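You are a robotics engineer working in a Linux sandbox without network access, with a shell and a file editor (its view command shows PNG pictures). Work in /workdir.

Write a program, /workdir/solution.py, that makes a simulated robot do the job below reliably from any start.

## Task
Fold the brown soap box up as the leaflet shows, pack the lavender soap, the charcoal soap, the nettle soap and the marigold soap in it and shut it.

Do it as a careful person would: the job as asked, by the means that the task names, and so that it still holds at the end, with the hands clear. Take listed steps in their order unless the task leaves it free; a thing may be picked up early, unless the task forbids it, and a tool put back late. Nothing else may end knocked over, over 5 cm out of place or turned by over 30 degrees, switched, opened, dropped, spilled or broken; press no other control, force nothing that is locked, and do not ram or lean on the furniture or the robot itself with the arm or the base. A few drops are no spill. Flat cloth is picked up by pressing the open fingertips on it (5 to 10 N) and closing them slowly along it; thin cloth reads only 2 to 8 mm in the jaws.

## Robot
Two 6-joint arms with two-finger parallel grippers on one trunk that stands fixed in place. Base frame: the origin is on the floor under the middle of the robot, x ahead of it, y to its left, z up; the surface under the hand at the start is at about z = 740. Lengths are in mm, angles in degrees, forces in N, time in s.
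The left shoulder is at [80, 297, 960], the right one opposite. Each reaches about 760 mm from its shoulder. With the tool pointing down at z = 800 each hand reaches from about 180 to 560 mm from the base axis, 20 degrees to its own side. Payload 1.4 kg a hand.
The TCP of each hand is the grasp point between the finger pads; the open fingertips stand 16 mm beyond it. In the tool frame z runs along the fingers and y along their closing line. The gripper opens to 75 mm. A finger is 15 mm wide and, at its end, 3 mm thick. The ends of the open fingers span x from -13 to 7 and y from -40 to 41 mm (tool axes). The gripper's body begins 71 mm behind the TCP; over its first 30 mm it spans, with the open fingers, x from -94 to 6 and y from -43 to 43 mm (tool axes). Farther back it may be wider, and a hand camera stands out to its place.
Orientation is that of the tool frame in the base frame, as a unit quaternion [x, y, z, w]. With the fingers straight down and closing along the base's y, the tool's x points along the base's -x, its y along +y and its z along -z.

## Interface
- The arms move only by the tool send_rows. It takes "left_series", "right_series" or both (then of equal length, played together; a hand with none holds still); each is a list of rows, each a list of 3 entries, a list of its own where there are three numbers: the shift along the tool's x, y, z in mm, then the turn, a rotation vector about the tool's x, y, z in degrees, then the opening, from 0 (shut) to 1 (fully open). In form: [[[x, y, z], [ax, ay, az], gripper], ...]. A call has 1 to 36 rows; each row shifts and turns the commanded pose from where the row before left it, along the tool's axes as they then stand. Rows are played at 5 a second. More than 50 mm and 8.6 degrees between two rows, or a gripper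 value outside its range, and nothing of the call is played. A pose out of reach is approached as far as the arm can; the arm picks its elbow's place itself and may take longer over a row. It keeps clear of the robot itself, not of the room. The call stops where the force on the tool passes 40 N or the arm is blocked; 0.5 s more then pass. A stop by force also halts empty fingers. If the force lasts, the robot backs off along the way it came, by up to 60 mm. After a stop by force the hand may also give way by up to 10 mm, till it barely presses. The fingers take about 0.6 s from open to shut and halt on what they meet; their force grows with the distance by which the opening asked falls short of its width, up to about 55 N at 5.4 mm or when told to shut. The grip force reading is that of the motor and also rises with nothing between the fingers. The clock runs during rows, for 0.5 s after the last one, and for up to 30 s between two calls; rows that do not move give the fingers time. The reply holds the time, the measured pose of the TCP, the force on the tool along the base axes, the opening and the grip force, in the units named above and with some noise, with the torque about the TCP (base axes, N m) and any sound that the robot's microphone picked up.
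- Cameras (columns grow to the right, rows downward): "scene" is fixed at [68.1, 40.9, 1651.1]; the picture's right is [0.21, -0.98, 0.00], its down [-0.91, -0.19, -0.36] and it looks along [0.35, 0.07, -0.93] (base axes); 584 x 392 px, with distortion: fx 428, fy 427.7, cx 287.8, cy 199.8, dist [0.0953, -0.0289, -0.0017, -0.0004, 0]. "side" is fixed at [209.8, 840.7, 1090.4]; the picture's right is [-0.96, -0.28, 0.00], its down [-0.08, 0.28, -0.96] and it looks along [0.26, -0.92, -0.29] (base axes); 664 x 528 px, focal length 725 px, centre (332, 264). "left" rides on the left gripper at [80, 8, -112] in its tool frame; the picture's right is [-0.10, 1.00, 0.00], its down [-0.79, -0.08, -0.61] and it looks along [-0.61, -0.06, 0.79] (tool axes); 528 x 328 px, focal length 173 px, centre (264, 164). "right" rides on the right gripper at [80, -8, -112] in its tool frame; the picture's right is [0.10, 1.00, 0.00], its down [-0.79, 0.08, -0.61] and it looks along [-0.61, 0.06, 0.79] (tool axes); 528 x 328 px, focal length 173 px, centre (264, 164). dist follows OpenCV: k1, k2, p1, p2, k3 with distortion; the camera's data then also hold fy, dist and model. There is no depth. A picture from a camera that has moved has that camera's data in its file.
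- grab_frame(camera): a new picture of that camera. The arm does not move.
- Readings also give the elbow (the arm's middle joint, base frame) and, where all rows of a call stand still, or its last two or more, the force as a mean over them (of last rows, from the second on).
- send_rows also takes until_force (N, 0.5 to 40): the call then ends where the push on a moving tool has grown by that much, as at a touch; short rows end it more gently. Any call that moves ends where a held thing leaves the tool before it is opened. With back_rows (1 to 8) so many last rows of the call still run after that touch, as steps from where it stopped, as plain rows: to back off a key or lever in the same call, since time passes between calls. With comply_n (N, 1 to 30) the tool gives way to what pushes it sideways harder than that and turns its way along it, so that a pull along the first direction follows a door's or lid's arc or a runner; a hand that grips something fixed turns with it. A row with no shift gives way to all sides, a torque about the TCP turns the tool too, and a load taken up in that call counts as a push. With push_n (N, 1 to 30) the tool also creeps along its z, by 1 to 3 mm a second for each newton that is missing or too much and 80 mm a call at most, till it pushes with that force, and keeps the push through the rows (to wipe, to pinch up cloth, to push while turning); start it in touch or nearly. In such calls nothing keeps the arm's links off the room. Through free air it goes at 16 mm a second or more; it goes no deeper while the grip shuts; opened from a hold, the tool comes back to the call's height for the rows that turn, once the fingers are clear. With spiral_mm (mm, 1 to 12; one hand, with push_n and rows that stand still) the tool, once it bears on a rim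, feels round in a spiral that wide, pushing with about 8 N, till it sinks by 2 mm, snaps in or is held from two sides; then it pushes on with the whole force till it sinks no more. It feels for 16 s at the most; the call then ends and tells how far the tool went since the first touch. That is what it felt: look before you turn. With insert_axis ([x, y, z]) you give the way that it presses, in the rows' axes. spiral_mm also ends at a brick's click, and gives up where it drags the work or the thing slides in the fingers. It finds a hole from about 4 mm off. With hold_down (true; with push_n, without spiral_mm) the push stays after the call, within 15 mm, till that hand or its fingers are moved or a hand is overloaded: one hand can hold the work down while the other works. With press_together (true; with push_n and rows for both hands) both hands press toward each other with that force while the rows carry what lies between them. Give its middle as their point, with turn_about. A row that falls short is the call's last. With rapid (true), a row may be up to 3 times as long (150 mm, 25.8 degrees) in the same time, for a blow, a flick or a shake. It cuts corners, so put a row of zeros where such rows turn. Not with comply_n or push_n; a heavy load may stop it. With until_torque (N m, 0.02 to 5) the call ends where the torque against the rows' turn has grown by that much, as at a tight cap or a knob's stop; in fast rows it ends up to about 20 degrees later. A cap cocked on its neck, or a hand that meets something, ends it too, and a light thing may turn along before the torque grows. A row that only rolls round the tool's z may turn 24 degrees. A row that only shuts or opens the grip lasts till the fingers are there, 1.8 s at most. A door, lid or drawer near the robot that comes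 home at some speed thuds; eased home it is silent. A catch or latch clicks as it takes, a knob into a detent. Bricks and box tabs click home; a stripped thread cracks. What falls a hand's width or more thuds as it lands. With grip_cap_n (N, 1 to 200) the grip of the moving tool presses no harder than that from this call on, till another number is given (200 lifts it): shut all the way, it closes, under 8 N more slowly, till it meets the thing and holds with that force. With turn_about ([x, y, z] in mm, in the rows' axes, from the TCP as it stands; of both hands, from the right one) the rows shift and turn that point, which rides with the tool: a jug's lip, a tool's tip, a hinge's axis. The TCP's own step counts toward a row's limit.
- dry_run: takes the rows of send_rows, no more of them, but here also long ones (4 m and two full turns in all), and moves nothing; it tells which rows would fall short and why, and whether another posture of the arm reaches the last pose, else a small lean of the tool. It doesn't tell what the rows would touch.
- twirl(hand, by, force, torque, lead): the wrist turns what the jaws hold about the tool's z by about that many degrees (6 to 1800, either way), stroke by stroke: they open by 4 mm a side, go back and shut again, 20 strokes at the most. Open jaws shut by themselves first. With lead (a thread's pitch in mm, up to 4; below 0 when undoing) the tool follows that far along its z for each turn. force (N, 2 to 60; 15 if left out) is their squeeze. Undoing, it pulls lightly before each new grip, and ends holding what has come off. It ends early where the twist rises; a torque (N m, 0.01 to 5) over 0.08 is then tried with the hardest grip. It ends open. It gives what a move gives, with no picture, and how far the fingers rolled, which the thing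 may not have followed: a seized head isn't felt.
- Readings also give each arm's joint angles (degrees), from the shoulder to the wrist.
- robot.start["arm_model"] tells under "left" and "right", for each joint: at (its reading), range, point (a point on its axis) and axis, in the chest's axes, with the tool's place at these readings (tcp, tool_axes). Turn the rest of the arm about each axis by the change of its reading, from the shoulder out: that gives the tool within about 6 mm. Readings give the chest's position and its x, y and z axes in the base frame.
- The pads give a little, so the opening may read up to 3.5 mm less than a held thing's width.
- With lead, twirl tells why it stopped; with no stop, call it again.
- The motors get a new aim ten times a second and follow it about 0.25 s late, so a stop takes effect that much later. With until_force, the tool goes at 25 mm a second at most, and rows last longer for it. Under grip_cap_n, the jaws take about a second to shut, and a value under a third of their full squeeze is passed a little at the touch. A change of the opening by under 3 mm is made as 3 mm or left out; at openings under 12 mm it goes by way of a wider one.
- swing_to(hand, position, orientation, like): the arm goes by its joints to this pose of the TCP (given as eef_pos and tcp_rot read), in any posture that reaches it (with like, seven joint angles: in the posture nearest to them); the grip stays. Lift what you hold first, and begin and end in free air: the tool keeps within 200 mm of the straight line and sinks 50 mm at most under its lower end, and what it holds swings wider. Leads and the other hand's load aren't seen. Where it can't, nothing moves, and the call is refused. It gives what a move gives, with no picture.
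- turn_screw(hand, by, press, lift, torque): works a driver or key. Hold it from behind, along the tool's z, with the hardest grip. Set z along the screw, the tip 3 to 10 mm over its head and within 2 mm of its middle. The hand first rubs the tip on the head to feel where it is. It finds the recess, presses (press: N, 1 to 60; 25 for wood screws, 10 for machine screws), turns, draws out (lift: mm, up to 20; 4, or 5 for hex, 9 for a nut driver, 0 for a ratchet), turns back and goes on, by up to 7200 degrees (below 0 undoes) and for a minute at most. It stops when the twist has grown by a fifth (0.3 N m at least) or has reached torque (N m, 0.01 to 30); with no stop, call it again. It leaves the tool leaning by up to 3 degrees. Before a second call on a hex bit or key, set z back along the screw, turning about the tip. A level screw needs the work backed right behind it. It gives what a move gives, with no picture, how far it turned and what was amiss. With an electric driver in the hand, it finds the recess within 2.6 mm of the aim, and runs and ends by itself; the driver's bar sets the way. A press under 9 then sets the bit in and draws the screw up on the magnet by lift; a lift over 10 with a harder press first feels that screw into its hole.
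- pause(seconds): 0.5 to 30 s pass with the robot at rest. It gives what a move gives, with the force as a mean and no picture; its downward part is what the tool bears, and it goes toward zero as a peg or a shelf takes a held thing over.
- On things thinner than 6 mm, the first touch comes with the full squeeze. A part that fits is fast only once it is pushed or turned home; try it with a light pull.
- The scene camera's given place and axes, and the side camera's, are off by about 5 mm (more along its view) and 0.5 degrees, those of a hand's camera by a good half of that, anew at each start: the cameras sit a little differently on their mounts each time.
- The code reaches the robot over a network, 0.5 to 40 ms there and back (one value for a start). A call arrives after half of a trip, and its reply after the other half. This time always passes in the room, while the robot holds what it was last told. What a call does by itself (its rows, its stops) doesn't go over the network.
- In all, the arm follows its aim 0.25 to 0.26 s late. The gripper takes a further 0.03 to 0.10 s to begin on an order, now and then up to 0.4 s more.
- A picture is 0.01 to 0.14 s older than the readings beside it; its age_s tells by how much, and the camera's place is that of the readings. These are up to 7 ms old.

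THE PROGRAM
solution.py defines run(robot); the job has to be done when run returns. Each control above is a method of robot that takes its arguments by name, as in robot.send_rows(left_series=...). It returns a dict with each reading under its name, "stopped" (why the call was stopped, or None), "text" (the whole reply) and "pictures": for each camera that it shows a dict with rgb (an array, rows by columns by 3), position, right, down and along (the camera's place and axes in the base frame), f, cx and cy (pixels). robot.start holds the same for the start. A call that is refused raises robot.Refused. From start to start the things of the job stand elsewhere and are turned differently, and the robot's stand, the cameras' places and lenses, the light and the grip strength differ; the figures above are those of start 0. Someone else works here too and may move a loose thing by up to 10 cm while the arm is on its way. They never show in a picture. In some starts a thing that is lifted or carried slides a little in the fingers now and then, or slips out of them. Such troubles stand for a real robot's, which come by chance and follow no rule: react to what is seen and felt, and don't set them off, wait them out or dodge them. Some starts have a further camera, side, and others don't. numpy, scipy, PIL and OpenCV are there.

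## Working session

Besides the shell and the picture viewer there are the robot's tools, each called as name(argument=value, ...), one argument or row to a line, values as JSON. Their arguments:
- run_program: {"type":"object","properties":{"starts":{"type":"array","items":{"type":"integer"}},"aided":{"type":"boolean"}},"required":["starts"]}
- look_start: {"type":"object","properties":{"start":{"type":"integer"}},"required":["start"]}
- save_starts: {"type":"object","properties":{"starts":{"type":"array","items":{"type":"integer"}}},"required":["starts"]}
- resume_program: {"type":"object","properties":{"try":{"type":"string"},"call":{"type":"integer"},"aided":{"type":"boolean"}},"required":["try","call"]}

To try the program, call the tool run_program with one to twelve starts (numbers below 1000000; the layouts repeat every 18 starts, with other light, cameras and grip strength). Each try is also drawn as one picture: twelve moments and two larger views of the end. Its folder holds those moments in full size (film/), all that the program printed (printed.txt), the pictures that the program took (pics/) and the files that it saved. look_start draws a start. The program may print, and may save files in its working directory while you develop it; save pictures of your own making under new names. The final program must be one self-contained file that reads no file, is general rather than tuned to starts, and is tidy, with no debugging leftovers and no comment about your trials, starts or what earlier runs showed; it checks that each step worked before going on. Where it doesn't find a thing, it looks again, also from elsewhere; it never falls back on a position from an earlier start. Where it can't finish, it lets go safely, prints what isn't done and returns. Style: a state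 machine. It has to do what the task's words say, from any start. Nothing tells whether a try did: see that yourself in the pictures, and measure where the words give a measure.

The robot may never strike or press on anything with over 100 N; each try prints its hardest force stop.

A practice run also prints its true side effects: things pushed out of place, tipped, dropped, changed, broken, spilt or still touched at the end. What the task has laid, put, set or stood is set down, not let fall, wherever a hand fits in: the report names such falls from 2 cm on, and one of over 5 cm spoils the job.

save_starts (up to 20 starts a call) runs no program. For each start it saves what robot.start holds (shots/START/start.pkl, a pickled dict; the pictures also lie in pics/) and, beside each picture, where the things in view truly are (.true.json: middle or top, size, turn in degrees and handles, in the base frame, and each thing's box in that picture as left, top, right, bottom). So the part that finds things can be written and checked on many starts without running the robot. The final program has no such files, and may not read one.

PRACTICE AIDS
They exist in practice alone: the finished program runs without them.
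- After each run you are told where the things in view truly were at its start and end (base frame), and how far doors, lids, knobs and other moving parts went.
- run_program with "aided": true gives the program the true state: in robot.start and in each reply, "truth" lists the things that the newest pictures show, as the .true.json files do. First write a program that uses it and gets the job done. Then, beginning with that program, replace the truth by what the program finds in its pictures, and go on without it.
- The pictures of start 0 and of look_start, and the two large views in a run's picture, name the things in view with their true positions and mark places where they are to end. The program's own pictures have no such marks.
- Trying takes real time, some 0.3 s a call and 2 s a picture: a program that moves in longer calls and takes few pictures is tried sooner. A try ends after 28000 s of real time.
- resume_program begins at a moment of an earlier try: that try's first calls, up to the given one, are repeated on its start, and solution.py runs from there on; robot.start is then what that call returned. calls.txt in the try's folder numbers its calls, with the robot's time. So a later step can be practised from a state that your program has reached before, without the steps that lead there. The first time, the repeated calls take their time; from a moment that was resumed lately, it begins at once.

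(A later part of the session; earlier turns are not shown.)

```bash
cd /workdir; cat src/g_fold.py
```

```text
# ---------------------------------------------------------------- folding the tray

def hold(rig, arm, u, v, force, lean=33.0, sideways=(0, 0), swivel=0.0):
    """Holds the base down under shut fingers, the hand leaning out of the other one's way."""
    def aim(z, push=(0, 0, 0)):
        return rig.on_box((u, v, z), -arm.side * swivel, 3, -arm.side * lean, 0, force=push)

    while u < 45 and not arm.clear(arm.command(aim(3, (*sideways, -force)))):
        u += 5
    if rig.fingertip(arm)[2] < 20:
        rig.move(arm, arm.aim.shifted(0 * UP), arm.aim.shifted(12 * UP), aim(15))
    else:
        rig.swing({arm: [aim(75)]})
    rig.move(arm, aim(3), aim(3, (*sideways, -force)), step=15)


def side_u(rig, arm):
    """Where a side wall is worked on: by its middle, unless that is too near the robot."""
    return np.clip(308 - rig.box.at((0, 110 * arm.side, 0))[0], -8, 50)


def at_side(rig, arm, angle, radius, roll, gap=30, force=0, push=0, z=0):
    """The outer fingertip under a side wall that is folded so far, bearing across it and pushing toward its crease."""
    s = arm.side
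    along, across = vec(0, s * cos(angle), sin(angle)), vec(0, -s * sin(angle), cos(angle))
    return rig.on_box(vec(side_u(rig, arm), s * SIDE_V, z) + radius * along, 0, 0, -roll * s, gap,
                      (0, s * gap / 2, TIP), force * across - push * along)


def side_polar(rig, arm):
    """The angle and the distance at which the outer fingertip stands from the side's crease."""
    _, v, z = rig.box.local(arm.point(arm.aim.point))
    return bearing(arm.side * v - SIDE_V, z), np.hypot(arm.side * v - SIDE_V, z)


def pry_side(rig, arm):
    """Presses a pad on the flat side's cut edge and takes it up; the crease keeps a little of that."""
    def aim(angle, off=0, force=0, push=0, z=0):
        return at_side(rig, arm, angle, WALL + off, 8, 46, force, push, z)

    rig.swing({arm: [aim(0, 10, z=70)]})
    rig.move(arm, aim(0, 10, z=13))
    rig.move(arm, aim(0, 8, -3), step=5)
    rig.move(arm, aim(0, 0, -3, 15), step=14)
    rig.move(arm, aim(2, 0, 2, 16), aim(18, 0, 8, 15), aim(32, 0, 9, 12), aim(34, 0, 9, 12, 6), step=10)
    if side_polar(rig, arm)[0] < 36:
        rig.move(arm, aim(36, 0, 9, 11, 15), step=10)
    rig.move(arm, aim(44, 4), aim(32, 17), step=15)


def break_side(rig, arm):
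    """Gets a fingertip under the raised edge and lifts, ever harder, until the crease gives."""
    rig.move(arm, at_side(rig, arm, 20, 56, 40), at_side(rig, arm, 0, 50, 40, force=-2, z=1), step=12)
    rig.move(arm, at_side(rig, arm, 0, 31, 40, force=-1, push=3, z=1), step=5)
    force, (angle, radius) = 7, side_polar(rig, arm)
    for _ in range(10):
        rig.move(arm, at_side(rig, arm, angle + 8, min(radius, 38) - 2, 40, 30, force, 0.3 * force), step=14)
        before, (angle, radius) = angle, side_polar(rig, arm)
        if angle > 50 or radius > 44:
            break
        force = min(force + 1.5 * (angle - before < 6), 14)
    rig.move(arm, at_side(rig, arm, angle - 6, 39, 40), at_side(rig, arm, 16, 44, 40), step=15)


def raise_side(rig, arm):
    """Folds a side wall up and presses it well over, so that it springs back to upright."""
    s, name, holder = arm.side, arm.name + " side", rig.other(arm)
    rig.unsure = {name: (-5, 125), arm.name + " front ear": (-70, 20), arm.name + " back ear": (-70, 20)}

    def aim(angle, force=0, radius=31):
        return at_side(rig, arm, angle, radius, np.interp(angle, (20, 60, 100), (40, 25, 10)), 30, force,
                       0.2 * force * (angle < 130), 3)

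    if rig.box.folds[name] < 18:
        hold(rig, holder, side_u(rig, arm), -10 * s, 25, 35, (0, 6 * s))
        pry_side(rig, arm)
        rig.move(holder, holder.aim.shifted(0 * UP, force=-25 * UP))
        break_side(rig, arm)
    else:
        rig.swing({arm: [aim(0, 0, 54).shifted(70 * UP, 30)]})
    hold(rig, holder, side_u(rig, arm), -30 * s, 20, 35)
    rig.move(arm, aim(6, 0, 48), aim(0, 0, 25), aim(30, 4, 24), step=10)
    force, (angle, radius) = 4, side_polar(rig, arm)
    for _ in range(14):
        rig.move(arm, aim(angle + 17, force, 24), step=14)
        before, (angle, radius) = angle, side_polar(rig, arm)
        if angle > 122 or radius > 42:
            break
        force = min(force + 1.5 * (angle - before < 8), 12)
    if angle > 122 and radius < 38:
        rig.move(arm, aim(100, 0, 26), aim(52, 0, 30), aim(75, 1, 30), aim(100, 3), aim(122, 5), step=14)
        rig.trace({arm: [aim(135, 7), aim(145, 12), aim(155, 18), aim(165, 24), aim(170, 27)]}, 4)
        rig.move(arm, aim(150, 3), aim(125, 0, 32), aim(100, 0, 33), aim(62, 0, 38), step=15)
    rig.box.folds.update({name: 88, arm.name + " front ear": -35, arm.name + " back ear": -35})
    rig.lift(arm, holder)


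def twist_ear(rig, arm, end, fold, least, most):
    """Pinches an ear (end is 1 at the back and -1 at the front) and turns it in about its crease."""
    s = arm.side

    def aim(angle, gap, z=16):
        heading = max(angle, least) if end > 0 else 180 - max(angle, least)
        return rig.on_box((end * (EAR_U + 35 * cos(angle)), s * (SIDE_V - 35 * sin(angle)), z), -s * heading, gap=gap)

    start, first = max(fold, fold / 2), max(fold, least)
    rig.swing({arm: [aim(start, 60 if fold < 30 else 36, 75)]})
    rig.move(arm, aim(start, None))
    rig.settle(arm)
    rig.move(arm, aim(max(start, 0), 30), aim(first, 0))
    rig.pinch(arm)
    rig.move(arm, *[aim(angle, 0) for angle in np.linspace(first, most, 9)[1:]], step=40)
    rest = 0.535 * most
    rig.move(arm, *[aim(angle, 0) for angle in np.linspace(most, rest, 4)[1:]],
             aim(rest, 18), aim(rest, 18), aim(rest, 18, 70))


def squeeze_ear(rig, arm):
    """Runs the open fingers along the side wall, which lays the back ear against it, and squeezes both."""
    def aim(u, inner, outer, z=18):
        return rig.on_box((EAR_U + u, arm.side * (SIDE_V - (inner + outer) / 2), z), gap=inner - outer)

    rig.swing({arm: [aim(42, 22, -22, 70)]})
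    rig.move(arm, aim(42, 22, -22))
    rig.move(arm, aim(10, 24, -20), aim(-6, 24, -16), aim(-18, 20, -8), aim(-26, 14, -3), step=8)
    rig.move(arm, aim(-26, 1.5, 1.5))
    rig.pinch(arm)
    rig.move(arm, aim(-26, 14, -2), aim(-18, 22, -4), aim(-6, 24, -10), aim(10, 24, -18), aim(16, 24, -20),
             aim(16, 24, -20, 70), step=12)


def fold_ear(rig, arm, end):
    name, holder = arm.name + (" back ear" if end > 0 else " front ear"), rig.other(arm)
    fold = rig.box.folds[name]
    rig.unsure = {name: (-60, 130), arm.name + " side": (60, 110)}
    hold(rig, holder, 0, 38 * holder.side, 15)
    if end < 0:
        twist_ear(rig, arm, end, fold, 25, 162)
    else:
        if fold < 50:
            twist_ear(rig, arm, end, fold, 0, 120)
        squeeze_ear(rig, arm)
    rig.box.folds[name] = 88
    rig.lift(arm, holder)


def tip_tray(rig):
    """Holds the back wall down and tips the tray up by a side wall; after that the lid stands off the table."""
    arm = rig.nearer(rig.box.y)
    s, holder = arm.side, rig.other(arm)
    rig.unsure = {"back": (0, 45), "lid": (-10, 30), arm.name + " side": (60, 110)}

    def aim(tilt, gap=None, z=18, pull=0):
        place = vec(END_U, 0, 0) + rot([0, tilt, 0]) @ vec(-68, s * SIDE_V, z)
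        return rig.on_box(place, 0, 23 - tilt, 0, gap, force=pull * vec(sin(tilt), 0, cos(tilt)))

    def on_back(z, force=0):
        return rig.on_box((104, -8 * s, z), 85 * s, 32, 0, 0, force=(0, 0, -force))

    rig.swing({holder: [on_back(75)], arm: [aim(0, 40, 75)]})
    rig.play({holder: holder.rows([on_back(12)]), arm: arm.rows([aim(0)])})
    rig.settle(*rig.arms)
    rig.move(holder, on_back(3), on_back(3, 27), step=15)
    rig.pinch(arm)
    rig.trace({arm: [aim(tilt, pull=4) for tilt in (12, 24, 33, 40 + 4 * min(rig.tries("tip"), 3))]}, 4)
    rig.move(arm, aim(28), aim(14))
    rig.move(holder, on_back(3), on_back(16))
    rig.move(arm, aim(0))
    rig.grip(26, arm)
    rig.box.folds["back"] = 12
    rig.lift(arm, holder)


def raise_back(rig):
    """Gets a fingertip under a wing and stands the lid up; it springs about half way back."""
    arm = rig.nearer(rig.box.y)
    s, holder = arm.side, rig.other(arm)
    rig.unsure = {"back": (5, 70), "lid": (-10, 40), arm.name + " wing": (-10, 30)}

    def aim(angle, v, force=0):
        along, across = vec(cos(angle), 0, sin(angle)), vec(-sin(angle), 0, cos(angle))
        return rig.on_box(vec(END_U, s * v, 0) + 112 * along - 6 * across, 0, 5, -42 * s, 0, force=force * across)

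    def on_base(z, force=0):
        return rig.on_box((10, 0, z), 85 * s, 28, 0, 0, force=(0, 0, -force))

    def over_table(v, z=4.5):
        return rig.on_box((END_U + 112, s * v, z), 0, 5, -42 * s, 0)

    rig.swing({holder: [on_base(75)], arm: [over_table(140, 65)]})
    rig.play({holder: holder.rows([on_base(3), on_base(3, 22)], 15), arm: arm.rows([over_table(140, 8)], 15)})
    rig.trace({arm: [over_table(v) for v in (135, 130, 125, 120, 114, 108, 102)]}, 3, 3)
    rig.move(arm, aim(25, 92, 1), *[aim(angle, 92, 2.5) for angle in (45, 60, 75, 90, 102)], step=15)
    rig.move(arm, aim(75, 92), aim(50, 92), aim(35, 95), aim(35, 150))
    rig.box.folds["back"] = 39
    rig.lift(arm, holder)


def front_hands(rig, force, u=15, v=37, lean=32, brace=None, swap=False, swivel=0):
    """Has the farther hand hold the base down, and gives the nearer one for the work on the front."""
    arm = rig.nearer(-rig.box.y if swap else rig.box.y)
    rig.unsure = {"front": (-5, 100), "top": (-10, 110), "inner": (-10, 130)}
    hold(rig, rig.other(arm), u, -v * arm.side, force, lean, (-(brace or force / 5), 0), swivel)
    return arm


def front_folds(box):
    """The front wall's angle, and how far the inner wall is bent against it."""
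    return box.folds["front"], box.folds["top"] + box.folds["inner"]


def front_is_locked(box):
    front, bend = front_folds(box)
    return front > 80 and bend > 135


def pry_front(rig):
    """Takes the three front panels up by their cut edge, in two goes; the weakest of their creases gives."""
    tries = rig.tries("pry")
    thrust = min(12 + tries / 2, 15)
    arm = front_hands(rig, 26, brace=0.75 * thrust, swap=tries % 2, swivel=SWIVEL[0])
    s = arm.side

    def aim(angle, off=0, push=0, rise=0, z=0):
        along, across = vec(-cos(angle), 0, sin(angle)), vec(sin(angle), 0, cos(angle))
        return rig.on_box(vec(-END_U, 20 * s, z) + (83.4 + off) * along, -90 * s, 3, 5 * s * max(0, 1 - angle / 45),
                          OPENING, (0, -s * OPENING / 2, TIP), rise * across - push * (along + vec(0, 0.15 * s, 0)))

    rig.swing({arm: [aim(0, 8, z=90)]})
    rig.move(arm, aim(0, 8, z=13))
    rig.move(arm, aim(0, 5, rise=-3), step=5)
    rig.move(arm, aim(0, 0, thrust, -4), step=12)
    rig.move(arm, aim(2, 0, thrust, 1), aim(12, 0, thrust, 2), aim(24, -1, thrust, 2), aim(34, -3, thrust, 2),
             aim(46, -7, 11, 2), step=12)
    rig.move(arm, aim(32, -2, 6), aim(20, 0, 2), aim(12, 12), aim(0, 10, z=4), step=15)
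    rig.move(arm, aim(0, 0, 2, 0, 2), aim(12, 0, 4, 0, -12), aim(30, 0, 5, 2, -15), aim(55, 0, 4, 3, -20),
             aim(70, 0, 2, 3, -22), aim(80, 0, 0, 3, -22), step=12)
    rig.move(arm, aim(55, 0, z=-16), aim(40, 14, z=-12))
    rig.box.folds.update({"front": 22, "top": 35})
    rig.lift(arm, rig.other(arm))


def knead_front(rig):
    """Stands the inner wall up, pinches it down to the strip, and works both creases of the front wall by it."""
    arm = front_hands(rig, 26, 3, 33, 35)
    s, holder, (front, bend) = arm.side, rig.other(arm), front_folds(rig.box)
    upright = np.clip(front + (1 if bend < 25 else 0.3) * (86 - front - bend), 8, 82)

    def at_edge(share, off=0, force=0):
        """The near pad on the cut edge, so far on the way to upright."""
        wall, inner = front + share * (upright - front), min(86, front + bend + share * (86 - front - bend))
        place = (-END_U - WALL * cos(wall) - 46 * cos(inner) - off, 28 * s,
                 max(5, WALL * sin(wall) + 44 * sin(inner) - 17))
        return rig.on_box(place, -90 * s, 8, 0, OPENING, (0, -s * OPENING / 2, TIP),
                          (force * sin(inner), 0, force * cos(inner)))

    def aim(angle, gap=0, lean=0, lift=0, up=4, off=0):
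        place = -END_U - WALL * cos(angle) - up * sin(lean) - off, 28 * s, CARD / 2 + WALL * sin(angle) + up
        slant = angle + 15 if lift > 0 else angle - 10
        return rig.on_box(place, -90 * s, 8, -lean * s, gap, force=lift * vec(sin(slant), 0, cos(slant)))

    def angle_now():
        u, _, z = rig.fingertip(arm)
        return bearing(-END_U - u, z - 5)

    rig.swing({arm: [at_edge(0, 12).shifted(60 * UP, OPENING)]})
    rig.move(arm, at_edge(0, 12), step=15)
    rig.settle(arm)
    rig.move(arm, at_edge(0, 0, 1), *[at_edge(share, 0, 3) for share in (0.3, 0.6, 1)], aim(upright, 14), step=12)
    rig.pinch(arm)
    if bend < 42:
        braced, angle = holder.aim, angle_now()
        rig.move(holder, braced.shifted(0 * UP, force=yaw(rig.box.heading) @ vec(3, 0, -26)))
        for force in (5, 7, 8.5, 10, 11, 12):
            if angle > 50:
                rig.move(arm, aim(angle - 20, 0, 12, -force), step=10)
                angle = angle_now()
        rig.move(arm, aim(min(angle, 25), 0, 14, -7), aim(8, 0, 18, -8), step=12)
        rig.move(holder, braced)
    force, angle = 6, max(angle_now(), 20)
    for _ in range(9):
        rig.move(arm, aim(min(angle + 18, 88), 0, np.interp(angle, (40, 70), (17, 8)), force), step=12)
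        before, angle = angle, angle_now()
        if angle > 78:
            break
        force = min(force + 1.5 * (angle - before < 9), 12)
    rig.move(arm, aim(88, 0, 8, 3), aim(65, 0, 8), aim(48, 0, 4), step=15)
    rig.move(arm, aim(48, 40, off=4), aim(48, 40, off=4), aim(48, 40, up=60, off=4), step=15)
    rig.box.folds.update({"front": 42, "top": 42, "inner": 2})
    rig.lift(arm, holder)


def roll_front(rig):
    """Stands the front wall on the ears, rolls the inner wall over them and squeezes the three together."""
    arm = front_hands(rig, 16)
    s, (front, bend) = arm.side, front_folds(rig.box)
    rolled = bend > 85

    def along(angle):
        return vec(-cos(angle), 0, sin(angle))

    def far_tip(place, gap, lean, ahead, down):
        return rig.on_box(place, -90 * s, 8, -lean * s, gap, (0, s * (gap / 2 + 1), TIP), (ahead, 0, -down))

    def pushing(wall, top, ahead=0, down=0, off=0, radius=np.interp(bend, (55, 75), (35, 25))):
        """The far fingertip on the inner wall, so far from the front wall's crest."""
        angle = wall + max(top, bend)
        place = WALL * along(wall) + radius * along(angle) + (CARD / 2 + off) * along(angle - 90)
        return far_tip(place + (-END_U, 42 * s, CARD / 2), 44, -14, ahead, down)

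    def plunging(z, force, out=0):
        """The far fingertip presses the inner wall down, the near one stands just outside the front wall."""
        u = (-47 if rolled else np.interp(z, (20, 29, 38), (-47, -42, -38))) + out
        return far_tip((u, 42 * s, z), u + 81, np.interp(z, (26, 38), (-3, -13)), 1, force)

    def astride(u, z, gap, down=0, lean=0, ahead=0, pitch=18):
        """The near pad at u outside the wall."""
        return rig.on_box((u, 42 * s, z), -90 * s, pitch, -lean * s, gap, (0, -s * gap / 2, TIP), (ahead, 0, -down))

    def at_crest(wall, ahead=0, off=0, gap=OPENING):
        return astride(-END_U - WALL * cos(wall) - 1 - off, WALL * sin(wall) - 7, gap, 0, -14, ahead, 8)

    def tip_now():
        return rig.box.local(arm.point(arm.aim.point))

    start = at_crest(front, off=13) if rolled else pushing(front, bend, off=11 + 22 * max(0, cos(front + bend)))
    rig.swing({arm: [start.shifted(55 * UP, start.gap)]})
    rig.move(arm, start, step=15)
    rig.settle(arm)
    if rolled:
        rig.trace({arm: [at_crest(front + 8, 2), at_crest(78, 3), at_crest(89, 3), at_crest(89, 3, gap=32)]}, 5)
    else:
        rig.trace({arm: [pushing(front + 7, bend + 4, 1.5), pushing(max(64, front + 12), 54, 2.5),
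                         pushing(78, 62, 2.5, 1.5), pushing(87, 73, 2.5, 3), pushing(89, 86, 2, 5)]}, 5)
        for _ in range(3):
            if tip_now()[0] < -48 and tip_now()[2] > 36:
                rig.trace({arm: [pushing(89, 86, 2.5, 3, radius=33)]}, 7)
    (force, z), out = (5, 40) if rolled else (9, tip_now()[2]), 0
    for _ in range(12):
        rig.move(arm, plunging(min(z, 43) - 4, force, out), step=40)
        before, z = z, tip_now()[2]
        if z < 21:
            break
        force = min(force + 3 * (before - z < 3), 27)
        if force > 19 and z > 34 and not out:  # an ear props the inner wall: press farther from the crease
            force, out = 15, 4
            rig.move(arm, plunging(z + 3, 0), plunging(z + 4, 0, out + 1), plunging(z + 1, 3, out), step=15)
    else:
        raise Trouble("the inner wall does not go down")
    rig.move(arm, *[astride(-79, 14, 24, 3, 2, pitch=8)] * 2, astride(-81, 26, 22, 5, 18), step=40)
    rig.move(arm, astride(-76, 24, 0, 2, 18), astride(-74, 24, 0, 2, 18), step=40)
    rig.move(arm, astride(-71, 23, 0, 2, 4))
    if arm.width < 7:
        raise Trouble("the inner wall is not between the fingers")
    rig.pinch(arm, grip_cap_n=14)
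    rig.move(arm, astride(-71, 20, 0, 12, 4, 2), astride(-71, 20, 0, 21, 4, 3), step=15)
    press_tabs(rig, rig.other(arm))
    rig.move(arm, astride(-71, 18, 0), astride(-84, 18, 30), astride(-84, 18, 30), astride(-84, 80, 30), step=15,
             grip_cap_n=200)
    rig.box.folds.update({"front": 89, "top": 85, "inner": 95})
    rig.lift(arm, rig.other(arm))


def press_tabs(rig, arm):
    """Presses on top of the front wall, which the other hand keeps squeezed, until the tabs click home."""
    def aim(z, force=0):
        return rig.on_box((4 - END_U, 64 * arm.side, z), 0, 0, -37 * arm.side, 0, force=(force / 12, 0, -force))

    clicks = rig.clicks
    rig.move(arm, arm.aim.shifted(0 * UP), arm.aim.shifted(55 * UP), aim(58))
    rig.settle(arm, within=1.5)
    rig.move(arm, aim(44, 4), step=6)
    for force in (12, 17, 22, 26):
        rig.move(arm, aim(42, force))
        if rig.clicks > clicks:
            break
    rig.move(arm, aim(42, 18))


def seat_front(rig):
    """Presses the top of the front wall down over each tab."""
    arm = rig.nearer(rig.box.y)

    def aim(v, z, force=0):
        return rig.on_box((3.4 - END_U, v * arm.side, z), gap=0, force=(0, 0, -force))

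    rig.swing({arm: [aim(45, 80)]})
    for v in (45, -45):
        rig.move(arm, aim(v, 54))
        rig.settle(arm, within=1.5)
        rig.move(arm, aim(v, 42, 4), aim(v, 41, 20), aim(v, 41, 20), aim(v, 42), aim(v, 54), step=10)
    rig.lift(arm)
```

```bash
cd /workdir; cat src/b_arm.py; cat src/y_dev.py
```

```text
# ---------------------------------------------------------------- arms

OPENING = 75.0
TIP = 16.0
ELBOW_BEND = 50.0  # with a straighter elbow the force readings are poor
MOST_LEAD = 86.0  # a command that leads the tool by more counts as blocked
LIMB_RADIUS = 62.0
SHELF = 148.0  # x of the robot's own front
HAND_HULL = np.array([(0, 41, 16), (0, -41, 16), (6, 62, -60), (6, -62, -60), (-94, 43, -71), (-94, -43, -71),
                      (100, 0, -112)], float)


class Aim:
    """A waypoint: where a point of the tool is to be, how the tool is turned, and what it exerts there."""

    def __init__(self, place, R, gap=None, point=(0, 0, TIP), force=(0, 0, 0)):
        self.place, self.R, self.gap = np.array(place, float), R, gap
        self.point, self.force = np.array(point, float), np.array(force, float)
        self.trim = np.zeros(6)

    @property
    def tcp(self):
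        return self.place - self.R @ self.point

    def toward(self, other, t):
        here = self.tcp + self.R @ other.point
        aim = Aim(here + (other.place - here) * t, self.R @ rot(unrot(self.R.T @ other.R) * t), other.gap,
                  other.point, self.force + (other.force - self.force) * t)
        return aim.trimmed(self.trim + (other.trim - self.trim) * t)

    def trimmed(self, trim):
        """The same waypoint with the joints' commands offset."""
        aim = Aim(self.place, self.R, self.gap, self.point, self.force)
        aim.trim = trim
        return aim

    def shifted(self, by, gap=None, force=(0, 0, 0)):
        return Aim(self.place + by, self.R, gap, self.point, force)


class Arm:
    """One arm. Poses are true ones: the errors of the readings are taken out."""

    def __init__(self, name, reply):
        self.name = name
        self.side = 1 if name == "left" else -1
        self.joint_error = np.zeros(6)
        self.base_error = np.zeros(3)
        self.read(reply)
        self.gap = OPENING
        self.sent = self.motor_pose
        self.trail = []  # the commanded poses of the last call
        self.aim = Aim(*self.pose, point=(0, 0, 0))
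        picture = reply["pictures"][name]
        p, R = self.motor_pose
        self.eye = R.T @ (np.array(picture["position"]) - p), R.T @ camera_axes(picture)
        self.eye_shift = np.zeros(3)
        self.eye_turn = np.zeros(3)

    def read(self, reply):
        self.motor_pose = (np.array(reply[self.name + "_eef_pos"], float),
                           Rotation.from_quat(reply[self.name + "_tcp_rot"]).as_matrix())
        self.width = reply[self.name + "_width"]
        self.force = np.array(reply[self.name + "_force"], float)

    def true(self, motor_pose):
        p, R = forward(self.side, inverse(self.side, *motor_pose) + self.joint_error)
        return p + self.base_error, R

    def joints(self, p, R):
        return inverse(self.side, p - self.base_error, R) - self.joint_error

    @property
    def pose(self):
        return self.true(self.motor_pose)

    def target(self, aim):
        """Joint angles for a waypoint; far from the shoulder the tool leans, as little as will do."""
        out = aim.place - shoulder(self.side)
        axis = np.cross(out, UP) / np.hypot(out[0], out[1])

        def leaning(lean):
            R = rot(axis * lean) @ aim.R
            q = self.joints(aim.place - R @ aim.point, R)
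            return q, q[3] < JOINT_HIGH[3] - 7 and q[2] > ELBOW_BEND

        low = next((lean for lean in range(0, 70, 4) if leaning(lean)[1]), 70) - 4
        if low < 0:
            return leaning(0)[0]
        for step in (2, 1, 0.5, 0.25, 0.125):
            low += step * (not leaning(low + step)[1])
        return leaning(low + 0.125)[0]

    def command(self, aim):
        q = self.target(aim)
        if not aim.force.any():
            return q + aim.trim
        ahead = lead(self.side, q, aim.point, aim.force)
        far = np.linalg.norm(forward(self.side, q + ahead)[0] - forward(self.side, q)[0])
        return q + ahead * min(1.0, MOST_LEAD / far) + aim.trim

    def point(self, on_tool):
        p, R = self.pose
        return p + R @ on_tool

    def corrected(self, limit):
        """The trim that takes up what the arm lags behind its aim, worth a push of limit N at the most."""
        aim = self.aim
        trim = aim.trim + self.target(aim) - inverse(self.side, *self.motor_pose)
        return trim * min(1.0, limit / (np.abs(trim / vec(0.4, 0.4, 0.3, 1.3, 1.0, 0.5)).max() + 1e-9))

    def miss(self):
        return np.linalg.norm(self.point(self.aim.point) - self.aim.place)

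    def clear(self, q):
        """Whether the hand keeps off the robot's own front with these joint angles."""
        p, R = forward(self.side, q)
        hull = p + HAND_HULL @ R.T
        return ((hull[:, 0] > SHELF + 27) | (hull[:, 2] > 852)).all()

    def stride(self, joints, step, turn):
        """The number of rows that a run of joint angles needs."""
        poses = [forward(self.side, q) for q in joints]
        load = max(max(np.linalg.norm(b[0] - a[0]) / step, np.linalg.norm(unrot(a[1].T @ b[1])) / turn)
                   for a, b in zip(poses, poses[1:]))
        return max(1, int(np.ceil(load * (len(poses) - 1))))

    def rows(self, way, step=40.0, turn=8.0):
        """Rows along straight lines through the waypoints."""
        rows, gap = [], self.gap
        for aim in way:
            gap = gap if aim.gap is None else aim.gap
            count = self.stride([self.command(self.aim.toward(aim, t)) for t in np.linspace(0, 1, 5)], step, turn)
            rows += [(self.command(self.aim.toward(aim, t)), gap) for t in np.arange(1, count + 1) / count]
            self.aim = aim
        return rows

    def swing_rows(self, way):
        """Rows through the waypoints that move the joints evenly, for free air."""
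        rows, q, gap = [], inverse(self.side, *self.sent), self.gap
        for aim in way:
            gap = gap if aim.gap is None else aim.gap
            end = np.clip(self.command(aim), JOINT_LOW + 1, JOINT_HIGH - 1)
            count = self.stride(np.linspace(q, end, 7), 45, 8)
            rows += [(joints, gap) for joints in np.linspace(q, end, count + 1)[1:]]
            q, self.aim = end, aim
        return rows

    def series(self, rows):
        """The rows as send_rows takes them; the arm notes them as sent."""
        series, self.trail = [], []
        for q, self.gap in rows:
            p, R = forward(self.side, np.clip(q, JOINT_LOW + 0.5, JOINT_HIGH - 0.5))
            p0, R0 = self.sent
            shift, spin = R0.T @ (p - p0), unrot(R0.T @ R)
            shift *= min(1.0, 49.5 / (np.linalg.norm(shift) + 1e-9))
            spin *= min(1.0, 8.5 / (np.linalg.norm(spin) + 1e-9))
            series.append([shift.tolist(), spin.tolist(), float(np.clip(self.gap / OPENING, 0, 1))])
            self.sent = p0 + R0 @ shift, R0 @ rot(spin)
            self.trail.append(self.sent)
        return series

    def camera(self, picture):
        """True place and axes of the hand camera for one of its pictures."""
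        R = camera_axes(picture) @ self.eye[1].T
        p, R = self.true((np.array(picture["position"]) - R @ self.eye[0], R))
        return p + R @ (self.eye[0] + self.eye_shift), R @ rot(self.eye_turn) @ self.eye[1]


# ---- dev hooks
import pickle, builtins, copy, time
np.set_printoptions(suppress=True, linewidth=200, precision=1)
_f = open('out.txt', 'w'); _v = open('verb.txt', 'w')
def note(*a, only=False):
    for f in (_v,) if only else (_f, _v): builtins.print(*[round(float(x), 2) if isinstance(x, (float, np.floating)) else x for x in a], file=f, flush=True)
def print(*a): note('##', *a)
class Abort(BaseException): pass
DEV = dict(truth_box=False, truth_soap=False, stop=None, visits=4, troubles=4, verbose=False, resume=None)
class Spy:
    def __init__(s, robot):
        s.robot = robot; s.start = robot.start; s.Refused = robot.Refused; s.n = 0; s.T = {}; s.when = {}; s.seen = []; s.log = []; s.rig = None; s.tag = ''; s.truth(robot.start)
    def truth(s, r):
        if r.get('truth') is not None and r.get('pictures'):
            s.seen = []
            for t in r['truth']:
                k = t['name'].replace('brown soap box', '').strip() or 'box'; s.T[k] = t; s.seen.append(k); s.when[k] = s.n
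    def __getattr__(s, name):
        def call(**kw):
            try: r = getattr(s.robot, name)(**kw)
            finally: s.n += 1
            s.truth(r)
            if name == 'grab_frame':
                c = kw['camera']; p = dict(r['pictures'][c]); p['rgb'] = cv2.imencode('.png', p['rgb'])[1]; g = s.rig
                s.log.append(dict(n=s.n, cam=c, pic=p, T=dict(s.T), when=dict(s.when), seen=list(s.seen), tag=s.tag, box=dump(g.box), unsure=dict(g.unsure),
                                  arms=dump(g.arms), scene=g.scene, soaps=dump(g.soaps)))
            elif name != 'dry_run':
                extra = [l for l in r['text'].split('\n') if not l.startswith(('t:', 'left_', 'right_', 'chest', 'left joints allow', 'right joints allow', 'stops so far'))]
                if extra or r['stopped']: note('   !', s.n, [l.replace('the commanded pose is now the measured one', '').replace('approached as far as the arm can', '') for l in extra])
            return r
        return call
SAVED = {}; TOLD = {}; SPY = []
def keep(rig, tag):
    spy = rig.robot; d = {k: v for k, v in rig.__dict__.items() if k not in ('robot', 'reply')}
    SAVED[spy.n] = pickle.dumps(dict(n=spy.n, t=rig.reply["t"], T=spy.T, when=spy.when, d=dump(d), state=tag))
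def dump(x):
    if isinstance(x, (Arm, Box, Aim, Soap)): return ('@', type(x).__name__, {k: dump(v) for k, v in x.__dict__.items()})
    if isinstance(x, dict): return {k: dump(v) for k, v in x.items()}
    if isinstance(x, list): return [dump(v) for v in x]
    return copy.deepcopy(x)
def undump(x):
    if isinstance(x, tuple) and len(x) == 3 and isinstance(x[0], str) and x[0] == '@':
        o = object.__new__(globals()[x[1]]); o.__dict__.update(undump(x[2]))
    if isinstance(x, tuple) and len(x) == 3 and isinstance(x[0], str) and x[0] == '@':
        if x[1] == 'Soap' and not hasattr(o, 'size'): o.size = FLAT
        if x[1] == 'Box' and not hasattr(o, 'fixed'):
            o.fixed = {'base'}
            if front_is_locked(o) and o.folds['flap'] > 30:
                tray = [name for name in PANELS if name.split()[-1] in ("front", "top", "inner", "side", "ear")]; o.folds.update(dict.fromkeys(tray, 89.5)); o.fixed.update(tray)
        return o
    if isinstance(x, dict): return {k: undump(v) for k, v in x.items()}
    if isinstance(x, list): return [undump(v) for v in x]
    return x
def begin(robot, resume=None):
    spy = Spy(robot); SPY[:] = [spy]
    if not resume: spy.rig = Rig(spy); return spy.rig, surveying
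    if isinstance(resume, list):
        def far(r):
            d = undump(pickle.loads(pickle.load(open('/workdir/runs/%s/keep.pkl' % r[0], 'rb'))[r[1]])['d'])
            return sum(np.linalg.norm(a.motor_pose[0] - robot.start[a.name + '_eef_pos']) for a in d['arms']) + abs(pickle.loads(pickle.load(open('/workdir/runs/%s/keep.pkl' % r[0], 'rb'))[r[1]]).get('t', robot.start['t']) - robot.start['t'])
        resume = min(resume, key=far); note('resume', resume, far(resume))
    SAVED.update({n: v for n, v in pickle.load(open('/workdir/runs/%s/keep.pkl' % resume[0], 'rb')).items() if n <= resume[1]})
    k = pickle.loads(SAVED[resume[1]]); rig = object.__new__(Rig); rig.__dict__.update(undump(k['d']))
    if not hasattr(rig, 'table'): rig.table = np.ones((len(XS), len(YS)), bool)
    if not hasattr(rig, 'tried'): rig.tried = {}
    if not hasattr(rig, 'troubles'): rig.troubles = 0
    rig.left, rig.right = rig.arms; rig.robot = spy; rig.reply = robot.start; spy.n = k['n']; spy.T = k['T']; spy.when = k['when']; spy.rig = rig
    return rig, globals()[{'folding_front': 'raising_front'}.get(k['state'], k['state'])]
def finish(rig):
    pickle.dump(rig.robot.log, open('log.pkl', 'wb')); pickle.dump(SAVED, open('keep.pkl', 'wb'))
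ints = lambda v: ','.join('%d' % round(x) for x in v)
def say(rig, arm, tag='', only=False):
    a = arm.aim; R1 = arm.pose[1]; b = rig.box; Q = yaw(-b.heading)
    note(' ', arm.name[0], rig.robot.n, ints(b.local(a.place)), ints(Q @ a.force) if a.force.any() else '', 'tip', ints(b.local(arm.point(a.point))), 'rot', ints(Q @ unrot(R1 @ a.R.T)), 'F', ints(Q @ arm.force), 'w%.1f' % arm.width, tag, only=only)
short = lambda k: ''.join(w[0] for w in k.split()).upper() if k != 'flap' else 'FL'
def angles(rig, *cams):
    seen = set(); T = rig.robot.T
    for c in cams: rig.picture(c); seen |= set(rig.robot.seen)
    if 'box' not in T: return ''
    b = T['box']
    now = {short(k): '%.0f' % T[k]['now'] for k in sorted(seen) if 'now' in T[k]}
    if 'box' in seen: now['box'] = '%d,%d,%d/%d/%d' % (*b['centre'], wrap(b['yaw'] + 90), b['tilt'])
    out = ' '.join('%s=%s' % (k, v) for k, v in now.items() if v != TOLD.get(k, '0') and (v != '-0' or k in TOLD)); TOLD.update(now)
    return '[' + out + ']'
TNAME = {'front': 'front wall', 'top': 'wall top', 'inner': 'inner wall', 'back': 'back wall', 'lid': 'lid', 'flap': 'lid flap', 'left wing': 'left lid wing', 'right wing': 'right lid wing'}
def tpose(T):
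    b = T['box']; return vec(b['centre'][0], b['centre'][1], wrap(b['yaw'] + 90))
def tback(T):
    l = T['lid']; p = tpose(T)
    return float(bearing((vec(*l['centre'][:2]) - p[:2]) @ vec(cos(p[2]), sin(p[2])) - END_U, l['centre'][2] - 741.3) - bearing(39.3 + 68.8 * cos(l['now']), 68.8 * sin(l['now'])))
def warp(off, x, y, h):
    a, b = off; d = b[2] - a[2]; return (*(b[:2] + yaw(d)[:2, :2] @ (vec(x, y) - a[:2])), wrap(h + d))
def tbox(T, off=None, when=None):
    box = Box(*(warp(off, *tpose(T)) if off else tpose(T)))
    for k in PANELS:
        t = T.get(TNAME.get(k, k))
        if t and 'now' in t: box.folds[k] = t['now']
    if when and 'lid' in T and when.get('back wall', -9) < when['lid'] - 6: box.folds['back'] = tback(T)
    return box
def tell(box, old=None):
    return '%.0f,%.0f,%.0f ' % tuple(box.pose) + ' '.join('%s=%.0f' % (short(k), v) for k, v in box.folds.items() if abs(v - (old.folds[k] if old else 0)) > 3.5)
def overlay(view, box, scale=2, colour=(0, 255, 0)):
    im = cv2.resize(np.ascontiguousarray(view.picture['rgb'][..., ::-1]), None, fx=scale, fy=scale, interpolation=cv2.INTER_CUBIC)
    return wire(im, view, box, scale, colour)
def wire(im, view, box, scale, colour):
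    F = box.frames()
    for k, (_, o, _, _) in PANELS.items():
        R, t = F[k]; P = np.c_[o, np.full(len(o), CARD / 2)] @ R.T + t
        if (view.local(P)[:, 2] > 10).all():
            cv2.polylines(im, [np.int32(((view.project(P) + .5) * scale - .5) * 16)], True, colour, 1, cv2.LINE_AA, 4)
    return im
def tsoap(rig, name):
    t = rig.robot.T[name + ' soap']; x, y, h = warp(rig.off, *t['centre'][:2], t['yaw'])
    return Soap(name, x, y, h, CARD if t['centre'][2] > 753.5 else 0.0)

def patch(rig):
    G = globals(); spy = rig.robot; real = {k: G.get(k) for k in ('survey', 'track', 'find_soaps', 'fit_soap')}; last = [None]
    def survey_(rig):
        real['survey'](rig); note('survey', tell(rig.box), 'edge', rig.edge, 'room', np.round(rig.room), 'stations', np.round(stations(rig)))
        if 'box' in spy.T: rig.off = tpose(spy.T), rig.box.pose; note('off', rig.off[1] - rig.off[0])
    def track_(box, views, unsure):
        try:
            if not DEV['truth_box']: return real['track'](box, views, unsure)
            t = tbox(spy.T, rig.off, spy.when); box.x, box.y, box.heading = t.pose; box.folds.update(t.folds)
        finally:
            if 'box' in spy.T:
                t = tbox(spy.T, rig.off, spy.when); fresh = [k for k in PANELS if spy.when.get(TNAME.get(k, k), -9) > spy.n - 4]
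                for k in PANELS:
                    if k not in fresh: t.folds[k] = box.folds[k] if abs(box.folds[k] - t.folds[k]) > 14 else t.folds[k]
                e = box.pose - t.pose; d = {k: box.folds[k] - v for k, v in t.folds.items()}; d['top'] += d.pop('inner')
                err = (ints(e) + ' ' if (abs(e) > (3.5, 3.5, 1.8)).any() else '') + ' '.join('%s%+.0f' % (short(k), v) for k, v in d.items() if abs(v) > 12.5 and not (front_is_locked(t) and front_is_locked(box) and ('ear' in k or k == 'top')))
                note('   T', tell(t, last[0]), 'tilt %d' % spy.T['box']['tilt'] if spy.T['box']['tilt'] else '', 'ERR ' + err if err else ''); last[0] = t
            else: note('   B', tell(box, last[0])); last[0] = copy.deepcopy(box)
    def find_soaps_(rig, views, size):
        if DEV['truth_soap']: return {n: tsoap(rig, n) for n in SOAP_NAMES if spy.when.get(n + ' soap', -9) > spy.n - len(views)}
        return real['find_soaps'](rig, views, size)
    def fit_soap_(rig, view, soap):
        if not DEV['truth_soap']: return real['fit_soap'](rig, view, soap)
        s = tsoap(rig, soap.name); s.heading = soap.heading + wrap(s.heading - soap.heading, 180); return s
    G.update(survey=survey_, track=track_, find_soaps=find_soaps_, fit_soap=fit_soap_)
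    def traced(name):
        f = G[name]
        def g(rig, *a, **k):
            note(' >', name, spy.n, *[x.name if hasattr(x, 'name') else np.round(x) if isinstance(x, float) else '' if isinstance(x, tuple) else x for x in a]); spy.tag = name
            if name == 'carry_soap': p = a[1]; note('     ', p[0].name, '(%.0f,%.0f,%.0f)' % (a[0].x, a[0].y, a[0].heading), '->(%.0f,%.0f)' % (p[1].x, p[1].y), p[2:])
            try: f(rig, *a, **k); spy.tag = ''
            except Trouble:
                for arm in rig.arms: say(rig, arm)
                if DEV.get('snap', True):
                    for c in ('left', 'right', 'side' if 'side' in spy.start['pictures'] else 'scene'): rig.picture(c)
                spy.tag = ''; raise
        G[name] = g
    for n in ('turn_blank shift_box raise_side fold_ear tip_tray raise_back pry_front knead_front shove_soap roll_front seat_front carry_soap fold_flap fold_wing lower_lid lift_lid tuck_flap press_lid').split(): traced(n)
    play = Rig.play
    def play_(self, plans, *a, **o):
        play(self, plans, *a, **o)
        v = DEV['verbose'] or {}
        for arm in plans:
            if not spy.tag or not self.box: continue
            c = v[spy.tag](arm, len(plans)) if spy.tag in v else ()
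            say(self, arm, angles(self, *c) if c else '', only=True)
    Rig.play = play_

def run(robot):
    rig, state = begin(robot, DEV['resume']); patch(rig); visits = {}; troubles = 0; t0 = time.time()
    try:
        while state:
            name = state.__name__
            visits[name] = visits.get(name, 0) + 1; keep(rig, name)
            if name == DEV['stop']: break
            if visits[name] > DEV['visits'] + {'clearing': 4, 'packing': 6, 'turning': 2, 'raising_sides': 4, 'folding_back_ears': 2, 'folding_front_ears': 2, 'raising_front': 2, 'rolling_front': 2, 'folding_wings': 2}.get(name, 0): note('GAVE UP', name); return
            try: state, before = state(rig), state; rig.troubles *= state is before
            except (Trouble, robot.Refused) as trouble:
                rig.troubles += 1
                note('## TROUBLE', rig.robot.n, name, str(trouble)[:60]); troubles += 1
                if troubles > DEV['troubles']: return
                recover(rig)
        note('END', rig.robot.n, 't', rig.reply['t'], 'real', time.time() - t0, 'clicks', rig.clicks)
    except Abort: note('ABORT')
    finally: finish(rig)
```

```bash
cd /workdir; ls old; diff -r old/src_105 src
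```

```text
e1.py
e10.py
e2.py
e3.py
e4.py
e5.py
e6.py
e7.py
e8.py
e9.py
fit0.py
g_fold_073.py
i_shut_073.py
i_shut_079.py
kin.py
lib0.py
src_068
src_080
src_086
src_092
src_096
src_099
src_100
src_105
t1.py
t10.py
t2.py
t3.py
t4.py
t5.py
t6.py
t7.py
t8.py
t9.py
x1.py
x2.py
x3.py
x4.py
x4_056.py
x4_068.py
diff -r old/src_105/e_rig.py src/e_rig.py
22a23
>         self.troubles = 0  # how often the present state has gone wrong
47c48
<         """One call. If it ends only since card sprang out of the fingers or the wrist lagged, it gives that row."""
---
>         """One call. If it ends only since card sprang out of the fingers or a row fell a little short, gives that row."""
49c50,51
<         stopped, short = self.reply["stopped"], re.search(r"out of reach.*?row (\d+)", self.reply["text"])
---
>         stopped = self.reply["stopped"]
>         short = re.search(r"out of reach.*?row (\d+).*?short by ([\d.]+) mm and ([\d.]+) degree", self.reply["text"])
57c59,60
<         if short and not stopped and re.search(r"short by [0-2] mm and [0-6] degree", self.reply["text"]):
---
>         leeway = min(3 + 7 * self.troubles, 24)
>         if short and not stopped and float(short[2]) <= leeway and float(short[3]) <= 5 + leeway / 4:
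59c62
<         if stopped or short:
---
>         if stopped or "out of reach" in self.reply["text"]:
71c74
<         count = max(len(rows) for rows in plans.values())
---
>         first, count = 0, max(len(rows) for rows in plans.values())
73c76
<         for first in range(0, count, 36):
---
>         while first < count:
75c78
<             if row and not again:
---
>             if self.reply["stopped"] and not again:
77c80
<             if row:
---
>             if self.reply["stopped"]:
79a83
>             first += row or 36
diff -r old/src_105/g_fold.py src/g_fold.py
5c5
< def hold(rig, arm, u, v, force, lean=33.0, sideways=(0, 0)):
---
> def hold(rig, arm, u, v, force, lean=33.0, sideways=(0, 0), swivel=0.0):
8c8
<         return rig.on_box((u, v, z), 0, 3, -arm.side * lean, 0, force=push)
---
>         return rig.on_box((u, v, z), -arm.side * swivel, 3, -arm.side * lean, 0, force=push)
72c72
<     def aim(angle, force=0, radius=29):
---
>     def aim(angle, force=0, radius=31):
92a93
>         rig.move(arm, aim(100, 0, 26), aim(52, 0, 30), aim(75, 1, 30), aim(100, 3), aim(122, 5), step=14)
166c167
<     rig.trace({arm: [aim(tilt, pull=4) for tilt in (12, 24, 33, 39)]}, 4)
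---
>     rig.trace({arm: [aim(tilt, pull=4) for tilt in (12, 24, 33, 40 + 4 * min(rig.tries("tip"), 3))]}, 4)
200c201
< def front_hands(rig, force, u=15, v=37, lean=32, brace=None, swap=False):
---
> def front_hands(rig, force, u=15, v=37, lean=32, brace=None, swap=False, swivel=0):
204c205
<     hold(rig, rig.other(arm), u, -v * arm.side, force, lean, (-(brace or force / 5), 0))
---
>     hold(rig, rig.other(arm), u, -v * arm.side, force, lean, (-(brace or force / 5), 0), swivel)
222c223
<     arm = front_hands(rig, 26, brace=0.75 * thrust, swap=tries % 2)
---
>     arm = front_hands(rig, 26, brace=0.75 * thrust, swap=tries % 2, swivel=SWIVEL[0])
346,348c347,349
<         if force > 16 and z > 33 and not out:  # an ear props the inner wall: press farther from the crease
<             force, out = 12, 8
<             rig.move(arm, plunging(z + 3, 0), plunging(z + 4, 0, out + 5), plunging(z + 1, 3, out + 2), step=15)
---
>         if force > 19 and z > 34 and not out:  # an ear props the inner wall: press farther from the crease
>             force, out = 15, 4
>             rig.move(arm, plunging(z + 3, 0), plunging(z + 4, 0, out + 1), plunging(z + 1, 3, out), step=15)
353a355,356
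>     if arm.width < 7:
>         raise Trouble("the inner wall is not between the fingers")
diff -r old/src_105/j_main.py src/j_main.py
91,92c91,92
<         if lid_rise(rig.box) < 6:
<             rig.room = rig.room[0], max(rig.box.outline()[:, 0].max() - 15, rig.room[0] + 443)
---
>         if lid_rise(rig.box) < 4:  # the flap may have been caught under the leaflet
>             rig.room = rig.room[0], max(rig.box.outline()[:, 0].max() - 15, rig.room[0] + 455)
231c231,232
<             state = state(rig)
---
>             state, before = state(rig), state
>             rig.troubles *= state is before
232a234
>             rig.troubles += 1
diff -r old/src_105/y_dev.py src/y_dev.py
66a67
>     if not hasattr(rig, 'troubles'): rig.troubles = 0
172c173
<             try: state = state(rig)
---
>             try: state, before = state(rig), state; rig.troubles *= state is before
173a175
>                 rig.troubles += 1
```

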